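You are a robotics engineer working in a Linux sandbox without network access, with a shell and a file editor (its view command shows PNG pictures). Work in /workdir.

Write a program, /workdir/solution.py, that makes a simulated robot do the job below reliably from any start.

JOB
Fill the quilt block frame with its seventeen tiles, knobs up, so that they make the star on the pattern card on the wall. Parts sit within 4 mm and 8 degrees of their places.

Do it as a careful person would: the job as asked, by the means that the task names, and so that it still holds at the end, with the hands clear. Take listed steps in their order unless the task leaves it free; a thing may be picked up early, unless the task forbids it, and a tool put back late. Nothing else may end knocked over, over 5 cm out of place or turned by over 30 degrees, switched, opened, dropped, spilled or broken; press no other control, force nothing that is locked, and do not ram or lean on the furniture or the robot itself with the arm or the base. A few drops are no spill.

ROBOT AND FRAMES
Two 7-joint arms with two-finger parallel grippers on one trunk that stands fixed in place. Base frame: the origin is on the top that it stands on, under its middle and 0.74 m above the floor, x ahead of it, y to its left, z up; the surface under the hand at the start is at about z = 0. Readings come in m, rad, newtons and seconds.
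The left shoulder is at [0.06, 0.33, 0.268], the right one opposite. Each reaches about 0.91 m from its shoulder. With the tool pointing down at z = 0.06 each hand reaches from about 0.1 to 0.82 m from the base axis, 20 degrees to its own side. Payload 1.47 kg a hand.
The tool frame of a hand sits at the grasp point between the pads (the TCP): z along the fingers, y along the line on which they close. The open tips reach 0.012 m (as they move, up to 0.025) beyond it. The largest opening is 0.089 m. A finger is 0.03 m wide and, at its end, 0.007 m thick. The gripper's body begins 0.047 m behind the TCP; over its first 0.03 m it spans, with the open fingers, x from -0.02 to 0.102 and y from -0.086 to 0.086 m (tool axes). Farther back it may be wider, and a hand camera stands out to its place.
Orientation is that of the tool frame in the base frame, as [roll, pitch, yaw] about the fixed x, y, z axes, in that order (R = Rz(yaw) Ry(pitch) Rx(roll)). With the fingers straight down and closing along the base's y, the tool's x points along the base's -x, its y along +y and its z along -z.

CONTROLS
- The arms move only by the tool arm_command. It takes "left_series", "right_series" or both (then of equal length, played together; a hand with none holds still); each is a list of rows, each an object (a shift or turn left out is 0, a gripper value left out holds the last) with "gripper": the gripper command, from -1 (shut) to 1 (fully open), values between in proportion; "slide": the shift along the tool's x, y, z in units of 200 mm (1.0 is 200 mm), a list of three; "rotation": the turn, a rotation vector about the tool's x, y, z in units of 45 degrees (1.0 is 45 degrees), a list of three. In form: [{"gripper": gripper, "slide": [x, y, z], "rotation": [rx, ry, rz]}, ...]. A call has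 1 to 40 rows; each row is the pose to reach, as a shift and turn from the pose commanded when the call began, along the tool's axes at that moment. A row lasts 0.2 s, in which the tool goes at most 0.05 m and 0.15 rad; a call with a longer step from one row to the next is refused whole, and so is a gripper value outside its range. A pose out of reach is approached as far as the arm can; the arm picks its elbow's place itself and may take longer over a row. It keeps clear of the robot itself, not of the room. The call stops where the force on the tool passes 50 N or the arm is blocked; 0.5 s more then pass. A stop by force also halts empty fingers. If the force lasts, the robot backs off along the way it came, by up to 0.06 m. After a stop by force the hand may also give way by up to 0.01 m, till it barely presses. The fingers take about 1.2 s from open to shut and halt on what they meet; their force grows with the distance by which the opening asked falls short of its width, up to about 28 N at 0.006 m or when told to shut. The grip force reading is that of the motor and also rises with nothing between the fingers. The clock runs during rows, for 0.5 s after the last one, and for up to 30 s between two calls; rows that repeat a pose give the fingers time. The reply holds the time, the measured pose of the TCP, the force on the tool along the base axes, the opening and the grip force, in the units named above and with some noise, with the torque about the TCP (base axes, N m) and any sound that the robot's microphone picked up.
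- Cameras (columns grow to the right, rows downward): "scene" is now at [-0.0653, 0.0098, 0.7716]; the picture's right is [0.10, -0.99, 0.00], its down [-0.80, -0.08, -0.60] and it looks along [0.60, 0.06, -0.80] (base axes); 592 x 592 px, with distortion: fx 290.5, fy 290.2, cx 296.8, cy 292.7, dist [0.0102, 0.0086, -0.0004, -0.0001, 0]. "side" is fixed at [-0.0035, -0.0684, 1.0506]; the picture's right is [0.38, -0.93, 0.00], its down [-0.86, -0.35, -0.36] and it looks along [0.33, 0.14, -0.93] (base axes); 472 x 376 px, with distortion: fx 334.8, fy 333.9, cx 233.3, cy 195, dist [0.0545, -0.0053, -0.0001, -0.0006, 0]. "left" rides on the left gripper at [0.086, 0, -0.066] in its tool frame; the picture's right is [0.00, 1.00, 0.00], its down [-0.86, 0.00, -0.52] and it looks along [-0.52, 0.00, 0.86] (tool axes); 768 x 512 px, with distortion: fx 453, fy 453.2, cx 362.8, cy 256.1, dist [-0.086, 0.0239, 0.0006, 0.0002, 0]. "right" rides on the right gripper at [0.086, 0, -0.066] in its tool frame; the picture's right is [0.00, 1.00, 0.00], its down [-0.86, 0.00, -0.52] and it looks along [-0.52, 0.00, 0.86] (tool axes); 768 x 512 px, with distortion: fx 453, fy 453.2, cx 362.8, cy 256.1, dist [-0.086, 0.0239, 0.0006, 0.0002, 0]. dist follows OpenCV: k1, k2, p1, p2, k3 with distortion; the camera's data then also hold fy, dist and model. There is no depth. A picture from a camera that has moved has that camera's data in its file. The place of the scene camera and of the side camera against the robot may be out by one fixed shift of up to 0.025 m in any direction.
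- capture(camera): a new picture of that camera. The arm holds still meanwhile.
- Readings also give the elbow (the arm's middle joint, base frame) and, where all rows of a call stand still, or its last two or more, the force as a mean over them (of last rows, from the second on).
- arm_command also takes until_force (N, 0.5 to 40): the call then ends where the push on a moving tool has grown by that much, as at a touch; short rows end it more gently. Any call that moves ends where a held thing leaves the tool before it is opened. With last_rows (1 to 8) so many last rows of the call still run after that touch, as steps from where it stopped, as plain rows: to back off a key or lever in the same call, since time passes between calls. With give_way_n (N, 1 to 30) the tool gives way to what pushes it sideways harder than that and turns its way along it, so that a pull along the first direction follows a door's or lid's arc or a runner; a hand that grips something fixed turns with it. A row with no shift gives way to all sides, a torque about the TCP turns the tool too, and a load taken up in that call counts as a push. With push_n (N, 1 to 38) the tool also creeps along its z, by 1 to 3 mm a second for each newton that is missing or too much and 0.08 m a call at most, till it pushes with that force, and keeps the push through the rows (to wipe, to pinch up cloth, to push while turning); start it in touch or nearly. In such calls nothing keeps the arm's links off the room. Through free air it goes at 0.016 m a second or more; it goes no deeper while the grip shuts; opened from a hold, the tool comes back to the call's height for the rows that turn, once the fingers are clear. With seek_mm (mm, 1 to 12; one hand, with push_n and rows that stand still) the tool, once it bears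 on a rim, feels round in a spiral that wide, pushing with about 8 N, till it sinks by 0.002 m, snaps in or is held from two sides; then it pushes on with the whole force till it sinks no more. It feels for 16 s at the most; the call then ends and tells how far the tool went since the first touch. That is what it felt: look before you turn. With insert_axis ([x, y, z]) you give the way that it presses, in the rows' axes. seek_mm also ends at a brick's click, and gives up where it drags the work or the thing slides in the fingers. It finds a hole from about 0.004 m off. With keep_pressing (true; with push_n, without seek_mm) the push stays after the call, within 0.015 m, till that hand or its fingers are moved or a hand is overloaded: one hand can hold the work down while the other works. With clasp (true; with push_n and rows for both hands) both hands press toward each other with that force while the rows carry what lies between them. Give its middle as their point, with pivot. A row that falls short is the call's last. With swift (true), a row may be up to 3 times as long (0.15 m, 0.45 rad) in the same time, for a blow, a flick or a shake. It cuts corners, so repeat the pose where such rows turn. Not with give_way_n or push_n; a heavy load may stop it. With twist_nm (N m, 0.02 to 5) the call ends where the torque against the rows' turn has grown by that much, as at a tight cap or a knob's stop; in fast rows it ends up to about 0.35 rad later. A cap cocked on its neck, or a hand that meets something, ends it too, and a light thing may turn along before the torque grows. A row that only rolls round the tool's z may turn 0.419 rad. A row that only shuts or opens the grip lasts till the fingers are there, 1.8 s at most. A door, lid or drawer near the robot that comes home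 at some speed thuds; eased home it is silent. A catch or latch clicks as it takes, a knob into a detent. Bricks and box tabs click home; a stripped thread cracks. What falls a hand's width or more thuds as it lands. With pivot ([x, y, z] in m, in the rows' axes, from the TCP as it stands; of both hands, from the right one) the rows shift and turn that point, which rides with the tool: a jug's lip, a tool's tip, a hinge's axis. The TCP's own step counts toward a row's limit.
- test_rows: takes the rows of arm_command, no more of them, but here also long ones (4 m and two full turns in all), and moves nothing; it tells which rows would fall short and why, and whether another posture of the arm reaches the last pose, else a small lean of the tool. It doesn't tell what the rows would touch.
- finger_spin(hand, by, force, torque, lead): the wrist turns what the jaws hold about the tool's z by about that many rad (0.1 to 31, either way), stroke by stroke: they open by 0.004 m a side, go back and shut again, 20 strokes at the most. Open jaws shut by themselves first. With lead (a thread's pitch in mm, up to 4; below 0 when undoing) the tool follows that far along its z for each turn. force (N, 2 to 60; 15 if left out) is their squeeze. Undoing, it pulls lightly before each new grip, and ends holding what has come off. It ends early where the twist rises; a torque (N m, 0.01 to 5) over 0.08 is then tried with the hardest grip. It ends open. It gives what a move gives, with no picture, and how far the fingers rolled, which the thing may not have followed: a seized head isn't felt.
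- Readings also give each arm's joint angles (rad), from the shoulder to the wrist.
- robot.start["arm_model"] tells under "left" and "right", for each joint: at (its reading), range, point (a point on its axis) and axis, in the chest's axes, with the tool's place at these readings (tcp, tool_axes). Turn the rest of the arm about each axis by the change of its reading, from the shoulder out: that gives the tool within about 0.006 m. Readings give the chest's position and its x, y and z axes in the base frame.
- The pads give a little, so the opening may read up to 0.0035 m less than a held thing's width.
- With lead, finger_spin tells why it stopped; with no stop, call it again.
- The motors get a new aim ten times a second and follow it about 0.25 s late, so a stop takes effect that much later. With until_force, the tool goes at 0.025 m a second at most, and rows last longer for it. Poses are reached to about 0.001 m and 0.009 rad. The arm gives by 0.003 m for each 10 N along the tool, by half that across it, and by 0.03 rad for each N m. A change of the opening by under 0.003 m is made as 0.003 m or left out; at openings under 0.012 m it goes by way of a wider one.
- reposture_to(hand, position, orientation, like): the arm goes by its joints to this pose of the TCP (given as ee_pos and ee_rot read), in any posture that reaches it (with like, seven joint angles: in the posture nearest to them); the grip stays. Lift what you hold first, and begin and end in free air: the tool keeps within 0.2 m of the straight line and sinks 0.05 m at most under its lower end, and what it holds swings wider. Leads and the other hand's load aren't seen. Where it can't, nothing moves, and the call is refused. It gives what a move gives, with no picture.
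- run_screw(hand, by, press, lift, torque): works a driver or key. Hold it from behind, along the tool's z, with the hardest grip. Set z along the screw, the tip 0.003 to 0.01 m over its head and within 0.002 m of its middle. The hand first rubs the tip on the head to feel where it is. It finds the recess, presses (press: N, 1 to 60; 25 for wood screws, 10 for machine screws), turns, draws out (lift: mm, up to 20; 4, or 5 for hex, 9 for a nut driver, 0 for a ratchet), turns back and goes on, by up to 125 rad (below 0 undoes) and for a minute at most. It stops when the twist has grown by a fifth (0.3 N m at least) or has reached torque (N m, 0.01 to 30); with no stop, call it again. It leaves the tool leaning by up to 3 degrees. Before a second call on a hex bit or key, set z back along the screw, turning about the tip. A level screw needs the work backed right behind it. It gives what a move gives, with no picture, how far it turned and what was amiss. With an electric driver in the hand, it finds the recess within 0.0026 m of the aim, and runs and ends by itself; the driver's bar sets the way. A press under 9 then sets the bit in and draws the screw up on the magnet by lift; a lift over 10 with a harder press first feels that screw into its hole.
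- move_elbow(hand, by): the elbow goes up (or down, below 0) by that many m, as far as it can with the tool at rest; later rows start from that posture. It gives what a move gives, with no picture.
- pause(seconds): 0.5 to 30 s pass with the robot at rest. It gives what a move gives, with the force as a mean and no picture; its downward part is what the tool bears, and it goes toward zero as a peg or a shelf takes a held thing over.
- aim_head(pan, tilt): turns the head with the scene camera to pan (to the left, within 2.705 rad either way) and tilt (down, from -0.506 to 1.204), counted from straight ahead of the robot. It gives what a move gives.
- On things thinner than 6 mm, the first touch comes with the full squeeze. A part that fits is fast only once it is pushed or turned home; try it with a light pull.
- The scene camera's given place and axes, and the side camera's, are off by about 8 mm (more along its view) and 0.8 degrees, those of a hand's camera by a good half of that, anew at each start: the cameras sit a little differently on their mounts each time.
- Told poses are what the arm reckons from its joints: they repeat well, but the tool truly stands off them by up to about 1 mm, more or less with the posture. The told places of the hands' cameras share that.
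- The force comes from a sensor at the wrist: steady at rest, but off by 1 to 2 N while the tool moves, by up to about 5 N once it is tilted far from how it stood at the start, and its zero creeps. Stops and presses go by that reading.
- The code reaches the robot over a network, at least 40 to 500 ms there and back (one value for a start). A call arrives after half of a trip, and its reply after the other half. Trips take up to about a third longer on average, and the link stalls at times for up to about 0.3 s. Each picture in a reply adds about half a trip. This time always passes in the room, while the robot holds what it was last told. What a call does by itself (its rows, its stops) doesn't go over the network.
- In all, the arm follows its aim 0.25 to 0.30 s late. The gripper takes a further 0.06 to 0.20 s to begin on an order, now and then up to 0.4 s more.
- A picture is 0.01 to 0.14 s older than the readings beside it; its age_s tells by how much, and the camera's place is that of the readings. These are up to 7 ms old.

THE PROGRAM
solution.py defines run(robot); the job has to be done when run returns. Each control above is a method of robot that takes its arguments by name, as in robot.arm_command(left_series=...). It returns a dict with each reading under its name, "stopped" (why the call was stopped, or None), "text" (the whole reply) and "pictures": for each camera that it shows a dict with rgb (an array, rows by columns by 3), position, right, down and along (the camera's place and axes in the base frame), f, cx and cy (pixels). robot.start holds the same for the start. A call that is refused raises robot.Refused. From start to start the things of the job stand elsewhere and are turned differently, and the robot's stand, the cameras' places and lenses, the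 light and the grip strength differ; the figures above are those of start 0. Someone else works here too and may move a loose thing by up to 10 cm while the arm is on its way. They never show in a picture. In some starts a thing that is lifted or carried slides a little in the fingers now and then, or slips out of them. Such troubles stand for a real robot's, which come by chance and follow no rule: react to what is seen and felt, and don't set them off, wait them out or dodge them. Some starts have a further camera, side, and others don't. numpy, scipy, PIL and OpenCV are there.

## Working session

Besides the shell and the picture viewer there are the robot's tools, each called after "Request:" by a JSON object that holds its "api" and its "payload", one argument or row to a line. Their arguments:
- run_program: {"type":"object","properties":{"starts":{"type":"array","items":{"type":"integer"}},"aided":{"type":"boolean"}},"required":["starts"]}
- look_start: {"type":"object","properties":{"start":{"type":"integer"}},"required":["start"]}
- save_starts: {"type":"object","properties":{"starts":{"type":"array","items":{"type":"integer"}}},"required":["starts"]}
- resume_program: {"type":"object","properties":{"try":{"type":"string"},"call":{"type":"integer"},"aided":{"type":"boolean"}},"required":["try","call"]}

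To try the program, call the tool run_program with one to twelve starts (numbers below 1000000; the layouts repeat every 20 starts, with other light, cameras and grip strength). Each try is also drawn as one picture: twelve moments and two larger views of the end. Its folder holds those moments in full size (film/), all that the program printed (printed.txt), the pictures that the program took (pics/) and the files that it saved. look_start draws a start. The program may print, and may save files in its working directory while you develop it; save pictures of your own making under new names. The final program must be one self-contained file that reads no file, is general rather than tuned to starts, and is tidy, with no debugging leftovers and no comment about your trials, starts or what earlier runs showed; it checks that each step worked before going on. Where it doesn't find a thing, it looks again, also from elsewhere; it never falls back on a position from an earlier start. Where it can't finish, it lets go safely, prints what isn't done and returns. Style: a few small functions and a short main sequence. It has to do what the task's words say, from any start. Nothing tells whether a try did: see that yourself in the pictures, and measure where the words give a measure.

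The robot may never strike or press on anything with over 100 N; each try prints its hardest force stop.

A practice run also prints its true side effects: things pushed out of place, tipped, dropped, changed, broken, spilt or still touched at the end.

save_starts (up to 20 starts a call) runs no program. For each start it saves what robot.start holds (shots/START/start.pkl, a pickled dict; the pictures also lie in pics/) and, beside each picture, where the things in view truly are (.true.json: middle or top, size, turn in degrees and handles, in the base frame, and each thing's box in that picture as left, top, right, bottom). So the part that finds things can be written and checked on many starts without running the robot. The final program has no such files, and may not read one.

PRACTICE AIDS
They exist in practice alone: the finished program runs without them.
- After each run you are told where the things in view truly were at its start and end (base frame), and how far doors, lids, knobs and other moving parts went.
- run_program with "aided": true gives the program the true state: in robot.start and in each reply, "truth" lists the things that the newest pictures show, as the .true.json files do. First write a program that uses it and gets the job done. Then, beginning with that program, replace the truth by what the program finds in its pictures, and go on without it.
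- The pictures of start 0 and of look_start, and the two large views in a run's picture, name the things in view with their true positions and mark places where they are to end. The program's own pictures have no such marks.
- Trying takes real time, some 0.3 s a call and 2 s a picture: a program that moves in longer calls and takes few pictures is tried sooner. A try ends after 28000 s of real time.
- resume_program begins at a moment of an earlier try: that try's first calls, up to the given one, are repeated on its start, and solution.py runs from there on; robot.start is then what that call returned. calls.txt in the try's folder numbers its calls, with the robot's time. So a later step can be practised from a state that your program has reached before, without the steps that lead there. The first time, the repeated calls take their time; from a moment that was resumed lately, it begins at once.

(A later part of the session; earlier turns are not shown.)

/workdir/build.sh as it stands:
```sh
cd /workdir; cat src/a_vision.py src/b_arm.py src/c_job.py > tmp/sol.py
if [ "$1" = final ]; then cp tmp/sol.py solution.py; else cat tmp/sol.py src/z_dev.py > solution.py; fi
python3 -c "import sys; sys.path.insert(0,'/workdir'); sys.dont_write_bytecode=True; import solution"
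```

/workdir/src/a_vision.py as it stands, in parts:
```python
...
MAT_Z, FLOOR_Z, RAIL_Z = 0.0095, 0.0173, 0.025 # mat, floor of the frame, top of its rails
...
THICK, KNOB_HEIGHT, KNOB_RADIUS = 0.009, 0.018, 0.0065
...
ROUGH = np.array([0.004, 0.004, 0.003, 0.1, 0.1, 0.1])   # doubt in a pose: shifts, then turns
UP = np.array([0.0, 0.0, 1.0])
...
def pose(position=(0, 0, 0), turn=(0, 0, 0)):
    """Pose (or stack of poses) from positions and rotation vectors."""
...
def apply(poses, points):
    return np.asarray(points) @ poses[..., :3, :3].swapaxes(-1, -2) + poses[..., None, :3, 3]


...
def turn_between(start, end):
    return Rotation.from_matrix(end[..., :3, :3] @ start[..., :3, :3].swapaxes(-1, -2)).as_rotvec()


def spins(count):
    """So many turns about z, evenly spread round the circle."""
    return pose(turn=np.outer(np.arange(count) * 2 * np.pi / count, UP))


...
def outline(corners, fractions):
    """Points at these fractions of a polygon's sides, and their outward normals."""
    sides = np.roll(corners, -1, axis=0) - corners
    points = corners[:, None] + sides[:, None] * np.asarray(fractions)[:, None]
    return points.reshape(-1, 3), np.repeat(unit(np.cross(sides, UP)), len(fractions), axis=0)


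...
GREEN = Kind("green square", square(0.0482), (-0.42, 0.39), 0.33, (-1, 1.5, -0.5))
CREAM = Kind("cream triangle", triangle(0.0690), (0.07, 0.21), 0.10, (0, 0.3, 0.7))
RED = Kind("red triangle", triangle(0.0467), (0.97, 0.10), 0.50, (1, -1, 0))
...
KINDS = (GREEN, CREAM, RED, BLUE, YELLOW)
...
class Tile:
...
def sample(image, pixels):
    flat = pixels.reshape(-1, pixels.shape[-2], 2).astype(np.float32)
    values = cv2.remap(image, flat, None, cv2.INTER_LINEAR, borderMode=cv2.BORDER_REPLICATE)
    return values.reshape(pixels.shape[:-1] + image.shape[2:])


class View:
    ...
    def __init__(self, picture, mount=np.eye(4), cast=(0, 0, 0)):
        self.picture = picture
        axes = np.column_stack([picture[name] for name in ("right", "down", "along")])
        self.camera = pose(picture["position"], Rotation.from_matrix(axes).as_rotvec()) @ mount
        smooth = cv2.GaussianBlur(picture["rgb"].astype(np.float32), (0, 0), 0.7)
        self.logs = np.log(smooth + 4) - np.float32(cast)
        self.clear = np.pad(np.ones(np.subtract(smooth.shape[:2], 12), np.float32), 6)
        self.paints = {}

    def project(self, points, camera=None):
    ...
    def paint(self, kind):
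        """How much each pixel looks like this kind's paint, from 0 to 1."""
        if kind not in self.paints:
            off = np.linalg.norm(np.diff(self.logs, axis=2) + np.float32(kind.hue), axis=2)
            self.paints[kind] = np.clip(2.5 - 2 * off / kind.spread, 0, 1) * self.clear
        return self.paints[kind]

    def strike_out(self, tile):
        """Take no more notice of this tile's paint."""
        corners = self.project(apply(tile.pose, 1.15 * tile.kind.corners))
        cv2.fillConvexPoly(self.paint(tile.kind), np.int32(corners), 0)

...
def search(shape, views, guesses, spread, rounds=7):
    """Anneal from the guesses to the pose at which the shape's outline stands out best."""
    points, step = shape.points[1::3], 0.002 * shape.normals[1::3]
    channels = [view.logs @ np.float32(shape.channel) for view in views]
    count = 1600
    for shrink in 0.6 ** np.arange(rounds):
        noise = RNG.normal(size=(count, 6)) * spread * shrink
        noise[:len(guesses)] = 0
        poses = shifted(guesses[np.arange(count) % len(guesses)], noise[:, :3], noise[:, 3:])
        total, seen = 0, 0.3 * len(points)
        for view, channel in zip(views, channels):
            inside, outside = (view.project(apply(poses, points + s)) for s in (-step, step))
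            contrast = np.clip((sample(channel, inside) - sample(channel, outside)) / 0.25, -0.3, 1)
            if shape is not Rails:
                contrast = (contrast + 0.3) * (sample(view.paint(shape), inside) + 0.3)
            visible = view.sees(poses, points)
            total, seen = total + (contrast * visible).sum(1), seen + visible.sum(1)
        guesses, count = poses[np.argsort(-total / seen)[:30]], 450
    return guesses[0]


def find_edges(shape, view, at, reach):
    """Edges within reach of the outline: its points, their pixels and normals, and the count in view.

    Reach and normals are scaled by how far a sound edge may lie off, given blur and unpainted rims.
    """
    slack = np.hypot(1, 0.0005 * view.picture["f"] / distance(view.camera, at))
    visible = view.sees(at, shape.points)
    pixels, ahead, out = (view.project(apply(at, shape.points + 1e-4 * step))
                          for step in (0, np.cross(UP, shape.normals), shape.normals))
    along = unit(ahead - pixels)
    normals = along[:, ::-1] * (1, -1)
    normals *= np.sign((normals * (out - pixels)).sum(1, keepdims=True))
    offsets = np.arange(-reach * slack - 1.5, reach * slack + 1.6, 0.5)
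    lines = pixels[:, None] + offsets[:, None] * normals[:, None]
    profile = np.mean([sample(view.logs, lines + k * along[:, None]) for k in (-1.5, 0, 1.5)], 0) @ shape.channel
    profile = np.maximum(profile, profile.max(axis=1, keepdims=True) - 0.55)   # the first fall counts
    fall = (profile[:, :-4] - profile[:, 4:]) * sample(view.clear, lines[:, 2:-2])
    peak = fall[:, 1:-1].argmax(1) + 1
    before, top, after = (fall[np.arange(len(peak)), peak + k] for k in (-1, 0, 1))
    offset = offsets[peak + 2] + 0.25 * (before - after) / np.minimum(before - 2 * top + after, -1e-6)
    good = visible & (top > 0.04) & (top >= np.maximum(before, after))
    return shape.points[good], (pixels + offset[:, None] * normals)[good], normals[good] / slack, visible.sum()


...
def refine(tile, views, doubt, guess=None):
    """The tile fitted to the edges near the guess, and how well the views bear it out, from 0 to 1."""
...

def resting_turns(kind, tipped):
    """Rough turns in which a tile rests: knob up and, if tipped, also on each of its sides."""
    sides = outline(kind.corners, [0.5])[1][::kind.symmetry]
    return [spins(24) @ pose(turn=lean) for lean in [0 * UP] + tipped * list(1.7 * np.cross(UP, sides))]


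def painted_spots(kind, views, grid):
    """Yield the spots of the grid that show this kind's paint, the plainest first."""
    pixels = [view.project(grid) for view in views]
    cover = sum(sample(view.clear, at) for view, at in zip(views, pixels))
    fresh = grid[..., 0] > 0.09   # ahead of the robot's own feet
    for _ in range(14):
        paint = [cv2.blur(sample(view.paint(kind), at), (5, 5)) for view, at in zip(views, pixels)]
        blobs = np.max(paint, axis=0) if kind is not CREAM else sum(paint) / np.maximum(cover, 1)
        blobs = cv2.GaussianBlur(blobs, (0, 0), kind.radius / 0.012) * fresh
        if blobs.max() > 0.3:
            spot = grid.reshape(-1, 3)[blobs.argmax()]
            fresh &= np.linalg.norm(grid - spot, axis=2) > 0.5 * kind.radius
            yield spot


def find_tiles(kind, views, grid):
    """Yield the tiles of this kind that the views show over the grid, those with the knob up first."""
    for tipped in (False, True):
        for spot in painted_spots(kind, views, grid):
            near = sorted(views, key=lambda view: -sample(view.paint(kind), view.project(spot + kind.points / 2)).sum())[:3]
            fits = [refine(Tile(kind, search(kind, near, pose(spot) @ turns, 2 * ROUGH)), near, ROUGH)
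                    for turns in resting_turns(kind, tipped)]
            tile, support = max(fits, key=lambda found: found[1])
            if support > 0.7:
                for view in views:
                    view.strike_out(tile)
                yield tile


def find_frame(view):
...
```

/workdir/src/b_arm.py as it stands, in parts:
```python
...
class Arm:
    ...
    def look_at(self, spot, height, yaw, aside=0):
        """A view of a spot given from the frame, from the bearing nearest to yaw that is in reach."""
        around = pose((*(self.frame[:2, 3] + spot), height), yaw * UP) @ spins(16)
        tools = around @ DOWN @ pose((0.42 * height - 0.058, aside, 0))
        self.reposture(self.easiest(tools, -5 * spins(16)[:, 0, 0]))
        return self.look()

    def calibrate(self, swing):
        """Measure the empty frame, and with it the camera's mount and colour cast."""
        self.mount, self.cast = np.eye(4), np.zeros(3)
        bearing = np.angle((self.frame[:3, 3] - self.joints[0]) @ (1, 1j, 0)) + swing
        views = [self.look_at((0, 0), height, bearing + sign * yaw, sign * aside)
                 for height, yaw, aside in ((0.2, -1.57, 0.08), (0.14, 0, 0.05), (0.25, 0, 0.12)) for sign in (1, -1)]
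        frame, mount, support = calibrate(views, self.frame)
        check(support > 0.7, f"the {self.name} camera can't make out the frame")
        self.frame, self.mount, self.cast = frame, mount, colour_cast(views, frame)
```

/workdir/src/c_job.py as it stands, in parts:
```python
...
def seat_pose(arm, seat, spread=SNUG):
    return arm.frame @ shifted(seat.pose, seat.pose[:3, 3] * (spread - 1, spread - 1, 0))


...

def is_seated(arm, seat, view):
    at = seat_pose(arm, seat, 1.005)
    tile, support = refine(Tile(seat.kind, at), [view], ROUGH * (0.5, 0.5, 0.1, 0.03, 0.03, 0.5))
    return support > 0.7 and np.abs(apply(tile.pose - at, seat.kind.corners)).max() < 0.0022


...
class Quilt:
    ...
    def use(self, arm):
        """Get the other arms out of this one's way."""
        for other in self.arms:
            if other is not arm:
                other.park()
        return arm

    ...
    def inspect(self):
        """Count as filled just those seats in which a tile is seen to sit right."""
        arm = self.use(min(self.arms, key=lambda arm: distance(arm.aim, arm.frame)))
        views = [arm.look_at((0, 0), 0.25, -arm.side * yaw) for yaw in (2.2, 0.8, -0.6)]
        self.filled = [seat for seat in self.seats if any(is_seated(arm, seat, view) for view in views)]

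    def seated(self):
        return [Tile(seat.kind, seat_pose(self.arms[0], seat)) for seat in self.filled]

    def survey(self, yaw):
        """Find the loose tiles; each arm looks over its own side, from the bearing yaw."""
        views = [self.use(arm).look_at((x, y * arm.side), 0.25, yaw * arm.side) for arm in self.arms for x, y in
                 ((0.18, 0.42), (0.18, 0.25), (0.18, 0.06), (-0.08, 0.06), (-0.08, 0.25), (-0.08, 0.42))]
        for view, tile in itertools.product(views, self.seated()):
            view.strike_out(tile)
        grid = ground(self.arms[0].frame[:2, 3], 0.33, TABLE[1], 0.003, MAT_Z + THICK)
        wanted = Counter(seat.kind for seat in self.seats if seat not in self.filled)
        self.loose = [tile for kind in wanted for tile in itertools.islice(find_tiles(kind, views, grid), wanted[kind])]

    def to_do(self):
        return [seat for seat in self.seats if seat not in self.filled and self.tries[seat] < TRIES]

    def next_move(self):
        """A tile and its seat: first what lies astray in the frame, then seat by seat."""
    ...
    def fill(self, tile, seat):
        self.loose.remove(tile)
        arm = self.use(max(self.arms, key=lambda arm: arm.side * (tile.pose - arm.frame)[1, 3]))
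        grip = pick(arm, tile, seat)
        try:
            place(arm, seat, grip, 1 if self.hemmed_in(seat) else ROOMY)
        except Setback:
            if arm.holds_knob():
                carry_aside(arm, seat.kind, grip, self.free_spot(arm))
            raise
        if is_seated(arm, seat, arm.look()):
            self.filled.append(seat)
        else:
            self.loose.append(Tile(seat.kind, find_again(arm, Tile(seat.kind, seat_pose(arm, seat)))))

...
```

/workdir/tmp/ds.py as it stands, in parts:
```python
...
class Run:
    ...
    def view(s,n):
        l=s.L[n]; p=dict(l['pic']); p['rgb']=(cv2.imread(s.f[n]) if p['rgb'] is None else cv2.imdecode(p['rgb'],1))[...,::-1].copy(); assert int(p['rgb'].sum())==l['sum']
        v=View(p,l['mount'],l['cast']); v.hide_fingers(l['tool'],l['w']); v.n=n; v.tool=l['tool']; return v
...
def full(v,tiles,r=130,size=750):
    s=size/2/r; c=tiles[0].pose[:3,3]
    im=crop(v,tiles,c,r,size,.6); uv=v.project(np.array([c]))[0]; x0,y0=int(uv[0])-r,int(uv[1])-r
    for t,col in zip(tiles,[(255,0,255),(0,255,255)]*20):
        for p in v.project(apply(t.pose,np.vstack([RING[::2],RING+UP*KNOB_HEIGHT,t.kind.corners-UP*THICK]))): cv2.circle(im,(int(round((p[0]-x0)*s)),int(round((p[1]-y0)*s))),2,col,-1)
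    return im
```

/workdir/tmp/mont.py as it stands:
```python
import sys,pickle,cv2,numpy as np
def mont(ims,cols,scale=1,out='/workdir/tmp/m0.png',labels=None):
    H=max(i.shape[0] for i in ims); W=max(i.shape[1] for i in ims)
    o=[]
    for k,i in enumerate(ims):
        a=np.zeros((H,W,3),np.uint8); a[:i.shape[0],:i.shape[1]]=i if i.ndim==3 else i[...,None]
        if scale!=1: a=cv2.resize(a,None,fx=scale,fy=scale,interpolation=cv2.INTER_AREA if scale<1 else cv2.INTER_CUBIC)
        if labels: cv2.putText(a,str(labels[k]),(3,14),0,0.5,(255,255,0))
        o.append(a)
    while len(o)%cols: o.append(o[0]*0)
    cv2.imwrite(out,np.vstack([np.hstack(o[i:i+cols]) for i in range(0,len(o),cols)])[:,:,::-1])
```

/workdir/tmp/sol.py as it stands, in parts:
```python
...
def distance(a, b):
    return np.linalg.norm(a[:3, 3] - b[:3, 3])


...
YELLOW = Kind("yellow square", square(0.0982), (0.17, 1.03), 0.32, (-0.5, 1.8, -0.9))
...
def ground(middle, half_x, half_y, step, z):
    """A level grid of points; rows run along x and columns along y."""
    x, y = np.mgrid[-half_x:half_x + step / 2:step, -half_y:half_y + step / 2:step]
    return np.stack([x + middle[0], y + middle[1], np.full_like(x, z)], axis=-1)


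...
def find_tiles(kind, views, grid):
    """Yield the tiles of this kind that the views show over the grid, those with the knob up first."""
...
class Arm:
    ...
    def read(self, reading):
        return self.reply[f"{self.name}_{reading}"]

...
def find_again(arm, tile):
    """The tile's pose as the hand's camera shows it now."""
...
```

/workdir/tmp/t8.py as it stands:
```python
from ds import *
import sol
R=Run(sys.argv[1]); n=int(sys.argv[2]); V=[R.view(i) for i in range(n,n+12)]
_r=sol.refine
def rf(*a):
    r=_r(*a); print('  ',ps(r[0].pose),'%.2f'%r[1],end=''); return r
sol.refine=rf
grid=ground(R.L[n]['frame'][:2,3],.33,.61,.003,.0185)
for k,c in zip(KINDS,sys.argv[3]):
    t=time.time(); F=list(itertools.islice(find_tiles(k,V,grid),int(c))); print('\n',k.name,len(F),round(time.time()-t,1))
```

```bash
cd /workdir && cp -r src src_008 && python3 - <<'E'
import re
p='src/a_vision.py'; s=open(p).read()
s=s.replace('(0.07, 0.21), 0.10, (0, 0.3, 0.7))','(0.07, 0.20), 0.10, (3, 0, -3))')
s=s.replace('''    def strike_out(self, tile):''','''    def relief(self, shape):
        """An image that falls at the edges of the shape's top face."""
        if shape not in self.reliefs:
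            mix = self.logs @ np.float32(shape.channel)
            if shape is CREAM:   # warmer than the mat, but cooler than bare wood
                mix = -np.abs(mix - shape.channel[0] * sum(shape.hue))
            self.reliefs[shape] = mix
        return self.reliefs[shape]

    def strike_out(self, tile):''')
s=s.replace("self.paints = {}","self.paints, self.reliefs = {}, {}")
s=s.replace("""    channels = [view.logs @ np.float32(shape.channel) for view in views]
""","")
s=s.replace("""        for view, channel in zip(views, channels):
            inside, outside = (view.project(apply(poses, points + s)) for s in (-step, step))
            contrast = np.clip((sample(channel, inside) - sample(channel, outside)) / 0.25, -0.3, 1)
""","""        for view in views:
            inside, outside = (view.project(apply(poses, points + s)) for s in (-step, step))
            fall = sample(view.relief(shape), inside) - sample(view.relief(shape), outside)
            contrast = np.clip(fall / 0.25, -0.3, 1)
""")
s=s.replace("""np.mean([sample(view.logs, lines + k * along[:, None]) for k in (-1.5, 0, 1.5)], 0) @ shape.channel
    profile = np.maximum(profile, profile.max(axis=1, keepdims=True) - 0.55)   # the first fall counts
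""","""np.mean([sample(view.relief(shape), lines + k * along[:, None]) for k in (-1.5, 0, 1.5)], axis=0)
    profile = np.maximum(profile, profile.max(axis=1, keepdims=True) - 0.55)   # the first fall counts
    if shape is CREAM:
        profile = np.minimum.accumulate(profile, axis=1)
""")
open(p,'w').write(s)
E
sh build.sh; cd tmp; cat > u4.py <<'E'
# replay all first fits of one kind with the present code
from ds import *
import sol
K=int(sys.argv[1]); thr=float(sys.argv[2])
for name in sys.argv[3:] or ['007_start0','008_start1','008_start2','008_start3','008_start8','008_start13']:
    R=Run(name); S={}
    for n,l in enumerate(R.L):
        F=[f for f in l['fits'] if f[0]==K and len(f[4])==1]
        if not F: continue
        v=R.view(n); T=l['tool']
        typ='hand' if l['w']<.02 else 'hover' if not l['fits'][0][5] or l['fits'][0][5][0][3]>.01 else 'seat'
        for k,a,b,s,ns,d in (F if typ=='seat' else F[:1]):
            t,s2=refine(Tile(KINDS[k],a),[v],ROUGH*(.5,.5,.1,.03,.03,.5) if typ=='seat' else .3*ROUGH)
            A=T[:3,:3].T if typ=='hand' else np.eye(3)
            dt=A@(t.pose-a)[:3,3]*1000; dr=np.degrees(A@turn_between(a,t.pose))
            if typ=='seat' and max(s,s2)<.5: continue
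            S.setdefault(typ,[]).append((s,s2,np.linalg.norm((b-a)[:3,3])*1000,np.linalg.norm(dt)))
            if typ!='seat' and (np.abs(dt).max()>thr or np.abs(dr).max()>3 or s2<.8): print('  ',typ,n,dt.round(1),dr.round(1),'%.2f>%.2f'%(s,s2))
    print(name,' | '.join('%s n%d sup %.2f>%.2f off %.2f>%.2f'%(t,len(x),*np.mean(x,0)) for t,x in S.items()))
E
python3 u4.py 1 1
```

```text
   hand 37 [-1.1 -0.7  0.4] [-0.3  1.3 -0.4] 0.83>0.97
   hover 39 [ 1.1 -0.5  0.6] [ 1.2  0.2 -0.1] 1.00>0.96
   hand 40 [-0.4 -0.9 -0.1] [-1.  -0.3  1.7] 0.23>0.33
   hand 44 [-0.6  0.1 -0.1] [-0.4  1.1  0.8] 0.79>0.79
   hover 50 [ 0.4 -0.1 -0.1] [-0.1  0.3 -0.6] 0.57>0.53
   hover 51 [0.2 0.2 0.1] [-1.1 -0.8 -1.1] 0.87>0.80
   hover 57 [-0.2 -0.2  0.2] [ 0.2 -0.3 -0.2] 0.17>0.34
   hover 58 [-0.1  0.1  1. ] [0.8 0.7 0.2] 1.00>1.00
   hand 62 [-1.  -0.2  0.4] [-0.3 -0.2 -0.5] 0.82>0.97
   hover 64 [ 0.7 -0.6  0.2] [ 0.4 -1.4 -0.8] 0.72>0.74
   hover 97 [ 0.8 -0.3 -0.4] [-0.9 -1.  -0.5] 0.30>0.29
   hover 105 [ 0.2 -0.  -0.1] [-0.3 -0.2 -0.4] 0.43>0.28
   hover 116 [0. 0. 0.] [0. 0. 0.] 0.00>0.00
   hover 120 [ 0.1 -0.1 -0.1] [0.4 0.  0.6] 0.31>0.34
   hover 167 [0. 0. 0.] [0. 0. 0.] 0.50>0.00
   hover 171 [ 0.9 -0.8 -0.2] [ 0.6 -0.3  0.3] 0.35>0.38
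007_start0 hover n14 sup 0.59>0.55 off 1.27>0.61 | hand n9 sup 0.76>0.86 off 0.62>0.80 | seat n63 sup 0.96>0.97 off 0.87>1.00
   hover 36 [1.  0.3 0. ] [-1.5  1.2  0.8] 1.00>0.93
   hand 40 [-0.4 -1.  -0.1] [-0.3 -0.5  1.2] 0.97>0.82
   hand 61 [-0.6  0.9 -0.4] [ 0.  -0.5  4.4] 0.36>0.42
   hand 62 [ 0.5  1.1 -0.3] [-1.4 -3.6  5. ] 0.73>0.82
   hand 63 [ 0.7  0.7 -0.2] [-0.9 -2.   3. ] 0.62>0.62
   hand 64 [0.  1.  0.1] [1.2 0.3 1.7] 0.24>0.44
   hand 65 [-0.3  1.6 -0. ] [1.4 0.5 1.8] 0.36>0.44
008_start1 hover n6 sup 1.00>0.98 off 0.47>0.63 | hand n14 sup 0.76>0.79 off 1.58>0.97 | seat n14 sup 0.99>0.99 off 1.59>1.49
   hand 46 [-1.   0.2 -0.5] [0.  0.2 0.3] 0.96>1.00
   hand 154 [-1.1  0.3 -0.1] [ 0.   2.9 -1.9] 0.72>1.00
   hand 155 [-1.1  0.3 -0.4] [ 1.2 -0.5 -1.4] 0.79>1.00
   hand 156 [-1.4  0.4 -0.4] [ 1.4  1.9 -3. ] 0.70>0.94
   hand 157 [0.9 1.7 1. ] [ 2.   0.7 -3.9] 0.45>0.68
008_start2 hover n8 sup 1.00>1.00 off 0.38>0.64 | hand n24 sup 0.73>0.96 off 1.37>0.87 | seat n29 sup 0.97>0.97 off 1.24>1.08
   hand 43 [-1.4  0.3 -0.1] [-0.2  0.2 -0.2] 0.95>1.00
008_start3 hover n4 sup 1.00>0.98 off 0.31>0.67 | hand n4 sup 0.90>0.98 off 0.91>0.78 | seat n8 sup 0.99>0.98 off 0.76>0.72
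008_start8 hover n4 sup 1.00>1.00 off 0.52>0.91 | hand n4 sup 0.93>0.96 off 0.53>0.75 | seat n8 sup 0.99>0.98 off 1.08>0.91
   hand 37 [-1.2  0.  -0.3] [0.6 0.8 0.1] 0.90>1.00
008_start13 hover n4 sup 1.00>0.99 off 0.47>0.80 | hand n4 sup 0.82>1.00 off 0.69>0.99 | seat n40 sup 0.98>0.97 off 0.57>0.64
```

```bash
cd /workdir/tmp; cat > u5.py <<'E'
from ds import *
import sol
class A:
    def look(s): return s.v
last=[]; _r=sol.refine
def rf(*a):
    r=_r(*a); last.append(r); return r
sol.refine=rf
ims=[]
for arg in sys.argv[1:]:
    name,n=arg.split(':'); n=int(n)
    R=Run(name); k,a,b,s,ns,d=R.L[n]['fits'][0]; T=R.L[n]['tool']
    x=A(); x.v=R.view(n); last.clear()
    try: p=find_again(x,Tile(KINDS[k],a))
    except Setback: p=max(last,key=lambda r:r[1])[0].pose
    print(arg,[round(r[1],2) for r in last],(T[:3,:3].T@(p-a)[:3,3]*1000).round(1),np.degrees(T[:3,:3].T@turn_between(a,p)).round(1),'w',R.L[n]['w'])
    ims.append(full(x.v,[Tile(KINDS[k],p),Tile(KINDS[k],a)],170,520))
mont(ims,2)
E
python3 u5.py 007_start0:40 008_start1:61 008_start1:64 008_start2:157
```

```text
007_start0:40 [np.float64(0.33), np.float64(0.88)] [-1.6  0.1  0.1] [ 2.4  6.7 -2.9] w 0.0127
008_start1:61 [np.float64(0.42), np.float64(0.98)] [0.3 2.2 0.6] [-5.4 -0.   7.3] w 0.0132
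008_start1:64 [np.float64(0.44), np.float64(0.93)] [-1.4  1.3  0.9] [ -2.1 -10.7   6.1] w 0.0128
008_start2:157 [np.float64(0.68), np.float64(1.0)] [0.2 0.4 4.4] [-0.5  4.2 -5.4] w 0.013
```

View /workdir/tmp/m0.png

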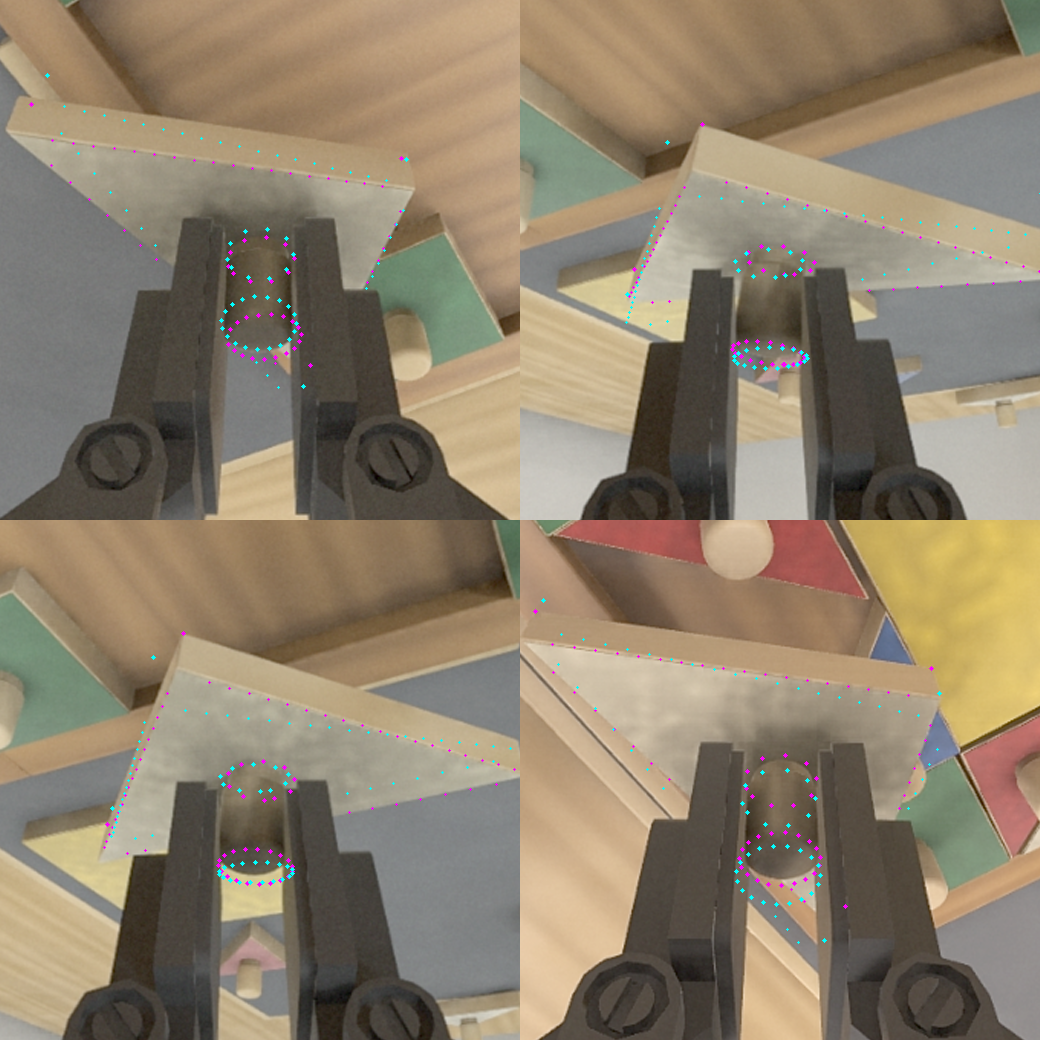

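```bash
cd /workdir/tmp; cat > u6.py <<'E'
# replay the first survey of runs, compare with the truth at the start
from ds import *
import sol
def truth(start):
    T=[]
    for f in glob.glob(f'/workdir/shots/{start%20}/pics/*.true.json'):
        for t in json.load(open(f))['things']:
            if 'tile' in t['name'] and not any(np.allclose(t['centre'],u['centre']) for u in T): T.append(t)
    return T
ks=[int(c) for c in sys.argv[1]]
for name in sys.argv[2:] or ['007_start0','008_start1','008_start2','008_start3','008_start8','008_start13']:
    R=Run(name); n=12; V=[R.view(i) for i in range(n,n+12)]
    old=[(f[0],f[2]) for i in range(n,n+12) for f in R.L[i]['fits'] if f[3]>.7]
    sup=[]; _r=refine
    def rf(*a):
        r=_r(*a); sup.append(round(float(r[1]),2)); return r
    sol.refine=rf
    grid=ground(R.L[n]['frame'][:2,3],.33,.61,.003,.0185)
    for ki in ks:
        k=KINDS[ki]; t=time.time(); sup.clear(); F=list(itertools.islice(find_tiles(k,V,grid),1 if k is YELLOW else 4))
        print(name,k.name[:5],len(F),sup,[round(min([distance(f.pose,p)*1000 for kk,p in old if kk==ki],default=99),1) for f in F],round(time.time()-t,1))
E
python3 u6.py 1 | sed 's/np.float64//g'
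```

```text
007_start0 cream 4 [0.77, 0.97, 0.37, 1.0, 0.48, 0.43, 0.39, 0.43, 0.4, 0.45, 0.28, 0.34, 0.3, 0.29, 0.42, 0.0, 0.58, 0.3, 0.5, 0.8, 0.62, 0.62] [(1.1), (0.2), (0.8), (801.1)] 2.6
008_start1 cream 4 [0.5, 0.92, 0.99, 0.99, 0.51, 0.49, 0.72] [(1.7), (0.3), (1.2), (812.2)] 1.0
008_start2 cream 4 [0.53, 0.91, 0.9, 0.42, 0.51, 0.94, 0.44, 0.99] [(0.9), (1.6), (0.6), (0.3)] 1.1
008_start3 cream 1 [0.48, 0.42, 0.36, 0.43, 0.38, 0.46, 0.38, 0.45, 0.38, 0.37, 0.36, 0.45, 0.36, 0.37, 0.49, 1.0, 0.86, 0.95, 0.43, 0.63, 0.41, 0.61, 0.43, 0.37, 0.38, 0.39, 0.44, 0.38, 0.45, 0.32, 0.37, 0.0, 0.36, 0.32, 0.38, 0.36, 0.36, 0.36, 0.45, 0.34, 0.24, 0.44, 0.39, 0.3, 0.38, 0.35, 0.35, 0.61, 0.37, 0.62, 0.47, 0.34, 0.31, 0.42, 0.41, 0.35, 0.39, 0.37, 0.37, 0.3, 0.39, 0.34, 0.45, 0.42, 0.42, 0.62, 0.36, 0.28, 0.39, 0.36] [(819.2)] 7.4
008_start8 cream 4 [0.91, 0.83, 0.57, 0.96, 0.5, 0.99] [(2.9), (0.9), (0.5), (0.7)] 0.9
008_start13 cream 4 [0.92, 0.9, 0.55, 0.99, 0.42, 0.43, 1.0] [(1.6), (1.4), (0.3), (0.8)] 0.9
```

```bash
cd /workdir/tmp; for w in "1 2" "1 3" "0.6 3"; do set -- $w; sh ../build.sh; sed -i "s/mix = -np.abs(mix - shape.channel\[0\] \* sum(shape.hue))/mix = $1*self.logs[...,2]-$2\/3*np.abs(mix - shape.channel[0] * sum(shape.hue))/" sol.py; echo "== $w"; python3 u6.py 1 | sed 's/np.float64//g' | cut -c1-150;  python3 u4.py 1 1 008_start1 008_start2 008_start13| grep start; done
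```

```text
== 1 2
007_start0 cream 4 [1.0, 1.0, 0.28, 1.0, 0.39, 0.41, 0.35, 0.38, 0.41, 0.29, 0.28, 0.28, 0.31, 0.3, 0.39, 0.31, 0.3, 0.64, 0.38, 0.26, 0.37, 0.95] [(0
008_start1 cream 4 [0.48, 0.99, 1.0, 1.0, 0.5, 0.45, 0.41, 0.43, 0.43, 0.3, 0.37, 0.38, 0.34, 0.29, 0.52, 1.0, 0.43, 1.0] [(0.6), (0.3), (0.3), (778.4
008_start2 cream 4 [0.44, 1.0, 1.0, 0.43, 0.42, 0.98, 0.43, 1.0] [(0.3), (0.1), (0.4), (0.2)] 1.2
008_start3 cream 2 [0.49, 0.28, 0.44, 0.32, 0.35, 0.47, 0.37, 0.45, 0.44, 0.36, 0.35, 0.42, 0.37, 0.48, 0.49, 0.81, 0.9, 0.9, 0.32, 0.29, 0.41, 0.2, 0
008_start8 cream 4 [1.0, 0.89, 0.47, 1.0, 0.62, 0.97] [(0.3), (0.7), (0.3), (0.7)] 0.8
008_start13 cream 4 [1.0, 1.0, 0.55, 1.0, 0.44, 0.36, 0.99] [(0.3), (0.1), (0.2), (0.6)] 0.9
008_start1 hover n6 sup 1.00>1.00 off 0.47>0.71 | hand n14 sup 0.76>0.76 off 1.58>0.92 | seat n14 sup 0.99>1.00 off 1.59>1.57
008_start2 hover n8 sup 1.00>1.00 off 0.38>0.62 | hand n24 sup 0.73>0.91 off 1.37>0.95 | seat n29 sup 0.97>0.96 off 1.24>1.17
008_start13 hover n4 sup 1.00>1.00 off 0.47>0.68 | hand n4 sup 0.82>0.99 off 0.69>0.97 | seat n40 sup 0.98>0.98 off 0.57>0.65
== 1 3
007_start0 cream 4 [1.0, 1.0, 0.42, 1.0, 0.46, 0.42, 0.35, 0.4, 0.36, 0.4, 0.28, 0.28, 0.31, 0.29, 0.42, 0.36, 0.38, 0.26, 0.42, 0.25, 0.4, 0.34, 0.43
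008_start1 cream 4 [0.43, 0.98, 0.97, 1.0, 0.51, 0.43, 0.4, 0.4, 0.41, 0.3, 0.47, 0.32, 0.34, 0.34, 0.5, 1.0, 0.62, 1.0] [(0.7), (0.5), (0.5), (773.9)
008_start2 cream 4 [0.55, 1.0, 1.0, 0.44, 0.47, 0.99, 0.42, 1.0] [(0.4), (0.1), (0.6), (0.3)] 1.1
008_start3 cream 2 [0.49, 0.37, 0.42, 0.41, 0.35, 0.47, 0.39, 0.44, 0.38, 0.35, 0.34, 0.43, 0.37, 0.35, 0.47, 0.84, 0.45, 1.0, 0.36, 0.61, 0.48, 0.42,
008_start8 cream 4 [0.99, 0.89, 0.52, 1.0, 0.49, 0.97] [(0.3), (0.7), (0.4), (1.0)] 0.8
008_start13 cream 4 [1.0, 1.0, 0.52, 1.0, 0.48, 0.41, 0.99] [(0.4), (0.1), (0.3), (0.8)] 1.0
008_start1 hover n6 sup 1.00>1.00 off 0.47>0.79 | hand n14 sup 0.76>0.76 off 1.58>0.83 | seat n14 sup 0.99>0.97 off 1.59>1.60
008_start2 hover n8 sup 1.00>1.00 off 0.38>0.71 | hand n24 sup 0.73>0.93 off 1.37>0.90 | seat n29 sup 0.97>0.90 off 1.24>1.17
008_start13 hover n4 sup 1.00>1.00 off 0.47>0.77 | hand n4 sup 0.82>0.99 off 0.69>1.14 | seat n40 sup 0.98>0.94 off 0.57>0.71
== 0.6 3
007_start0 cream 4 [1.0, 1.0, 0.42, 1.0, 0.51, 0.43, 0.39, 0.38, 0.5, 0.46, 0.28, 0.27, 0.31, 0.28, 0.43, 0.0, 0.58, 0.6, 0.51, 0.47, 0.43, 0.63, 0.42
008_start1 cream 4 [0.46, 0.98, 0.99, 1.0, 0.52, 0.5, 0.4, 0.39, 0.41, 0.3, 0.46, 0.35, 0.34, 0.35, 0.46, 1.0, 0.59, 0.57] [(0.9), (0.4), (0.8), (773.
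008_start2 cream 4 [0.5, 1.0, 1.0, 0.46, 0.46, 0.99, 0.42, 1.0] [(0.4), (0.3), (0.6), (0.3)] 1.0
008_start3 cream 1 [0.47, 0.38, 0.41, 0.4, 0.35, 0.45, 0.38, 0.44, 0.38, 0.36, 0.35, 0.41, 0.37, 0.35, 0.47, 0.71, 0.46, 0.95, 0.37, 0.0, 0.5, 0.36, 0
008_start8 cream 4 [0.99, 0.89, 0.56, 1.0, 0.44, 0.97] [(1.0), (0.9), (0.4), (0.8)] 0.8
008_start13 cream 4 [1.0, 1.0, 0.47, 1.0, 0.44, 0.51, 1.0] [(0.5), (0.3), (0.2), (0.9)] 1.0
008_start1 hover n6 sup 1.00>1.00 off 0.47>0.66 | hand n14 sup 0.76>0.79 off 1.58>0.95 | seat n14 sup 0.99>0.99 off 1.59>1.58
008_start2 hover n8 sup 1.00>1.00 off 0.38>0.53 | hand n24 sup 0.73>0.94 off 1.37>0.90 | seat n29 sup 0.97>0.94 off 1.24>1.14
008_start13 hover n4 sup 1.00>1.00 off 0.47>0.56 | hand n4 sup 0.82>0.99 off 0.69>1.08 | seat n40 sup 0.98>0.98 off 0.57>0.68
```

```bash
cd /workdir/tmp; sh ../build.sh; cat > u7.py <<'E'
from ds import *
ims=[]
for name in sys.argv[1:]:
    R=Run(name); n=12; V=[R.view(i) for i in range(n,n+12)]
    grid=ground(R.L[n]['frame'][:2,3],.33,.61,.003,.0185)
    px=[v.project(grid) for v in V]; cov=sum(sample(v.clear,a) for v,a in zip(V,px))
    rgb=sum(sample(v.picture['rgb'].astype(np.float32),a)*sample(v.clear,a)[...,None] for v,a in zip(V,px))/np.maximum(cov,1)[...,None]
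    b=sum(sample(v.paint(CREAM),a) for v,a in zip(V,px))/np.maximum(cov,1)
    ims+=[np.uint8(rgb)[::-1,::-1],np.uint8(255*b)[::-1,::-1]]
mont(ims,2,1.3)
E
python3 u7.py 008_start3 008_start1 008_start13
```

```text
(no output)
```

View /workdir/tmp/m0.png

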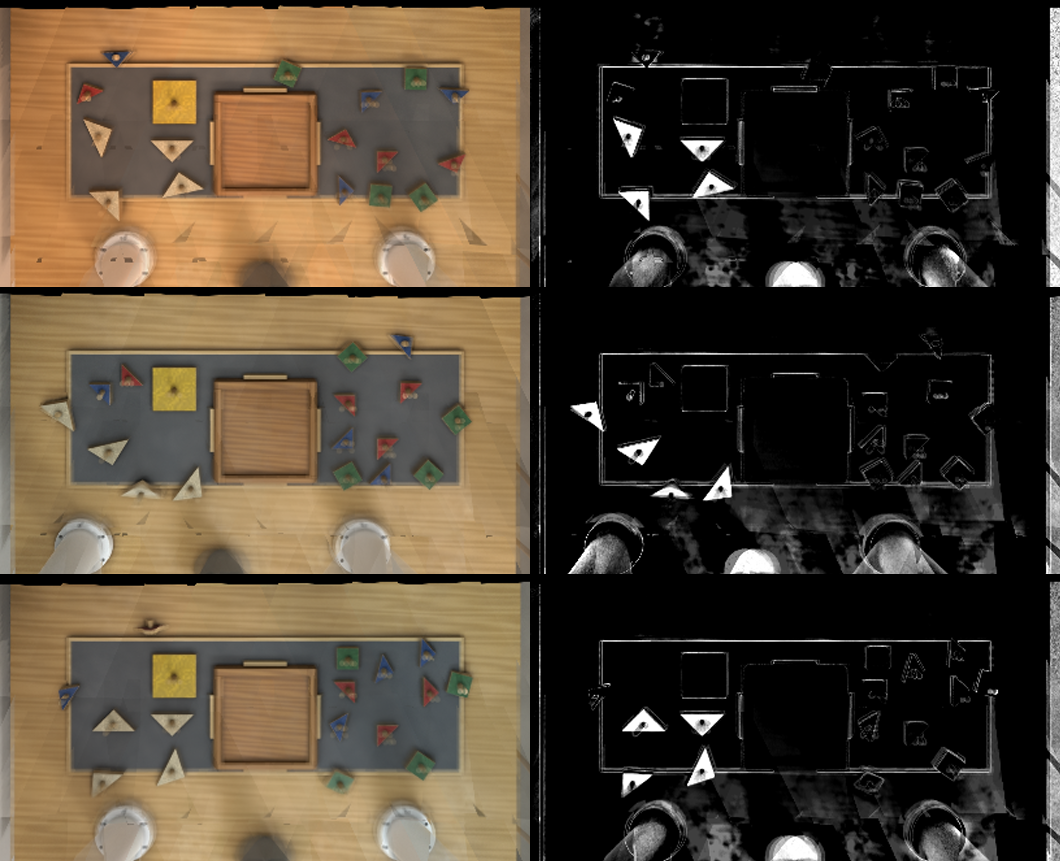

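```bash
cd /workdir && python3 - <<'E'
p='src/a_vision.py'; s=open(p).read()
s=s.replace('(0.07, 0.20), 0.10, (3, 0, -3))','(0.07, 0.20), 0.10, (0, 0.2, 0.6))')
s=s.replace('''            mix = self.logs @ np.float32(shape.channel)
            if shape is CREAM:   # warmer than the mat, but cooler than bare wood
                mix = -np.abs(mix - shape.channel[0] * sum(shape.hue))
            self.reliefs[shape] = mix
''','''            self.reliefs[shape] = self.logs @ np.float32(shape.channel)
            if shape is CREAM:   # warmer than the mat, but cooler than bare wood
                self.reliefs[shape] -= 2.6 * np.abs(self.logs[..., 0] - self.logs[..., 2] - sum(shape.hue))
''')
s=s.replace('''def resting_turns(kind, tipped):
    """Rough turns in which a tile rests: knob up and, if tipped, also on each of its sides."""
    sides = outline(kind.corners, [0.5])[1][::kind.symmetry]
    return [spins(24) @ pose(turn=lean) for lean in [0 * UP] + tipped * list(1.7 * np.cross(UP, sides))]
''','''def resting_poses(kind, tipped):
    """Rough poses in which a tile rests: knob up and, if tipped, also on each of its sides."""
    on_sides = [pose((point @ normal - THICK) * UP, 1.65 * np.cross(UP, normal))
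                for point, normal in zip(*outline(kind.corners, [0.5]))]
    return [spins(24) @ rest for rest in [pose()] + tipped * on_sides[::kind.symmetry]]
''')
s=s.replace("pose(spot) @ turns, 2 * ROUGH","pose(spot) @ rests, 2 * ROUGH").replace("for turns in resting_turns(kind, tipped)","for rests in resting_poses(kind, tipped)")
s=s.replace("if blobs.max() > 0.3:","if blobs.max() > 0.15:")
open(p,'w').write(s)
p='src/b_arm.py'; s=open(p).read()
s=s.replace('''    def calibrate(self, swing):''','''    def scan(self, rows, height, yaw):
        """Yield views over this arm's side of the table, as far as they are in reach."""
        for index, x in enumerate(rows):
            for y in (0.42, 0.25, 0.06)[::(-1) ** index]:
                with suppress(Setback):
                    yield self.look_at((x, y * self.side), height, yaw * self.side)

    def calibrate(self, swing):''')
open(p,'w').write(s)
p='src/c_job.py'; s=open(p).read()
a=s.index("    def survey(self, yaw):"); b=s.index("    def to_do(self):")
s=s[:a]+'''    def survey(self, yaw):
        """Find the loose tiles from the bearing yaw; lower views follow if some are missing."""
        grid = ground(self.arms[0].frame[:2, 3], 0.33, 0.55, 0.003, MAT_Z + THICK)
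        self.loose = []
        for rows, height in (((0.18, -0.08), 0.25), ((0.25, 0.08, -0.1), 0.14)):
            known = self.loose + self.seated()
            missing = Counter(seat.kind for seat in self.seats) - Counter(tile.kind for tile in known)
            views = [view for arm in self.arms if missing for view in self.use(arm).scan(rows, height, yaw)]
            for view, tile in itertools.product(views, known):
                view.strike_out(tile)
            for kind, count in missing.items():
                self.loose += itertools.islice(find_tiles(kind, views, grid), count)

'''+s[b:]
s=s.replace('''def is_seated(arm, seat, view):
    at = seat_pose(arm, seat, 1.005)
    tile, support = refine(Tile(seat.kind, at), [view], ROUGH * (0.5, 0.5, 0.1, 0.03, 0.03, 0.5))
    return support > 0.7 and np.abs(apply(tile.pose - at, seat.kind.corners)).max() < 0.0022
''','''def is_seated(arm, seat, views, play):
    """Whether a tile lies flat in the seat, with no corner farther off than play."""
    at = seat_pose(arm, seat, 1.005)
    tile, support = refine(Tile(seat.kind, at), views, ROUGH * (0.5, 0.5, 0.1, 0.03, 0.03, 0.5))
    return support > 0.7 and np.linalg.norm(apply(tile.pose - at, seat.kind.corners), axis=1).max() < play
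''')
s=s.replace("if any(is_seated(arm, seat, view) for view in views)]","if is_seated(arm, seat, views, 0.0032)]")
s=s.replace("if is_seated(arm, seat, arm.look()):","if is_seated(arm, seat, [arm.look()], 0.0027):")
open(p,'w').write(s)
E
sh build.sh; cd tmp; sed -i 's/.33,.61/.33,.55/' u6.py u7.py t8.py; python3 u6.py 1 | sed 's/np.float64//g' | cut -c1-150; python3 u6.py 0234 008_start13 008_start1| sed 's/np.float64//g' | cut -c1-170
cat > u8.py <<'E'
# replay seat checks
from ds import *
for name in sys.argv[1:]:
    R=Run(name); n=0; o1=''
    def chk(k,a,V):
        t,s=refine(Tile(KINDS[k],a),V,ROUGH*(.5,.5,.1,.03,.03,.5)); d=np.linalg.norm(apply(t.pose-a,KINDS[k].corners),axis=1).max()*1000
        return ' %s%.1f/%d'%(KINDS[k].name[0],d,s*100) if s>.3 else ' -'
    seen=set()
    for n,l in enumerate(R.L):
        if len(l['fits'])==17 and len(l['fits'][0][4])<=3 and l['fits'][0][5][0][3]<.01:
            ns=l['fits'][0][4]; V=[R.view(i) for i in (ns if len(ns)==3 else range(n,n+3))]
            o=''.join(chk(k,a,V) for k,a,*_ in l['fits'])
            if o.count('-') not in seen: print(name,n,o)
            seen.add(o.count('-'))
        elif l['fits'] and l['tool'][2,3]<.2 and l['fits'][0][5] and l['fits'][0][5][0][3]<.01: o1+=chk(*l['fits'][0][:2],[R.view(n)])
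    print('   placed',o1)
E
python3 u8.py 008_start1 008_start2 008_start3 008_start8
```

```text
007_start0 cream 4 [1.0, 1.0, 1.0, 1.0] [(0.1), (0.4), (0.6), (198.1)] 0.5
008_start1 cream 4 [0.98, 1.0, 1.0, 0.97] [(0.8), (0.3), (0.6), (0.2)] 0.5
008_start2 cream 4 [1.0, 1.0, 0.99, 1.0] [(0.3), (0.1), (0.5), (0.2)] 0.5
008_start3 cream 4 [0.99, 0.99, 1.0, 0.99] [(0.3), (0.5), (0.2), (0.3)] 0.5
008_start8 cream 4 [0.99, 0.89, 1.0, 0.98] [(0.4), (0.8), (0.3), (0.8)] 0.5
008_start13 cream 4 [1.0, 1.0, 1.0, 0.99] [(0.4), (0.1), (0.2), (0.8)] 0.5
008_start13 green 4 [0.98, 1.0, 1.0, 1.0] [(0.0), (0.0), (0.1), (0.0)] 0.5
008_start13 red t 4 [0.99, 1.0, 0.99, 0.09, 0.05, 0.76, 0.26, 0.42] [(0.0), (0.0), (0.1), (476.5)] 0.9
008_start13 blue  4 [0.99, 0.99, 0.99, 1.0] [(0.0), (0.0), (0.1), (0.2)] 0.5
008_start13 yello 1 [1.0] [(0.0)] 0.3
008_start1 green 4 [1.0, 1.0, 0.99, 1.0] [(0.0), (0.0), (0.0), (0.0)] 0.6
008_start1 red t 4 [1.0, 0.99, 1.0, 1.0] [(0.0), (0.1), (0.0), (0.1)] 0.5
008_start1 blue  4 [1.0, 0.99, 1.0, 1.0] [(0.1), (0.0), (0.0), (0.0)] 0.5
008_start1 yello 1 [1.0] [(0.0)] 0.2
008_start1 42  g0.8/100 g0.6/100 g0.3/100 g0.7/100 - - - - - - - - - - - - -
008_start1 66  g0.7/100 g0.5/100 g0.3/99 g0.8/100 c0.6/100 - - - - - - - - - - - -
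008_start1 87  g1.6/100 g1.4/100 g1.1/98 g1.3/99 c1.5/100 c1.8/100 c2.2/100 - - - - - - - - - -
008_start1 133  g1.5/100 g1.2/100 g0.9/100 g1.3/100 c1.8/99 c1.6/96 c1.0/98 c1.9/97 b1.7/100 b1.8/100 b0.5/100 b1.3/100 r1.6/98 r1.6/99 r1.7/97 r0.8/97 y0.8/99
   placed  g0.4/100 g1.1/100 g0.9/100 g0.4/100 c0.4/100 c1.5/100 c1.7/100 c1.1/100 b1.7/100 b1.8/100 b0.4/100 b0.8/100 r1.1/100 r1.1/100 r1.8/100 r1.0/100 y0.6/100
008_start2 59  g0.3/97 g0.9/100 g0.9/100 g0.4/100 c0.9/98 c0.5/100 c2.2/100 c1.2/100 b0.3/100 b1.5/100 - - - - - - -
008_start2 95  g0.4/100 g0.7/100 g0.8/100 g0.6/100 c1.1/98 c0.5/97 c2.2/96 c1.4/97 b0.4/100 b1.5/100 b0.6/99 b0.9/100 r1.2/100 r0.5/94 r1.4/85 r2.0/96 y0.7/99
008_start2 116  g0.3/100 g0.9/100 g0.7/100 g0.6/100 c0.8/98 c0.6/99 - c1.5/95 b0.2/100 b1.3/100 b2.0/100 b1.2/99 r1.4/99 r0.9/98 r1.3/98 r2.1/100 y0.8/98
   placed  g0.6/100 g0.5/100 g0.5/100 g0.5/100 c1.4/100 c0.4/100 c2.4/100 c1.3/100 b0.4/100 b1.1/100 b0.4/100 b0.7/100 r1.0/100 r0.8/100 r1.5/100 r2.1/100 y0.9/100 c1.1/100
008_start3 75  g0.2/100 g0.5/100 g0.6/100 g0.5/100 c1.4/98 c0.1/96 c0.6/97 c1.0/97 b1.1/100 b1.1/100 b0.8/100 b1.0/99 r1.2/100 r0.6/95 r1.5/99 r1.3/98 y0.8/99
   placed  g0.6/100 g0.9/97 g0.5/100 g0.6/100 c1.1/100 c0.3/100 c0.7/100 c1.3/100 b1.5/100 b0.3/100 b0.8/100 b1.5/100 r0.8/100 r0.9/100 r1.6/100 r0.7/100 y1.0/100
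008_start8 75  g0.7/100 g0.7/100 g0.5/100 g0.4/100 c1.0/99 c0.9/96 c0.4/96 c1.5/97 b1.0/100 b2.0/99 b1.1/99 b1.2/98 r1.6/99 r1.1/97 r1.0/100 r0.5/94 y1.1/100
   placed  g0.5/100 g0.4/100 g0.6/100 g0.4/100 c0.7/100 c1.6/100 c0.6/100 c1.2/100 b0.3/100 b2.1/100 b1.5/100 b0.8/100 r1.0/100 r1.5/100 r1.0/100 r0.9/100 y1.4/100
```

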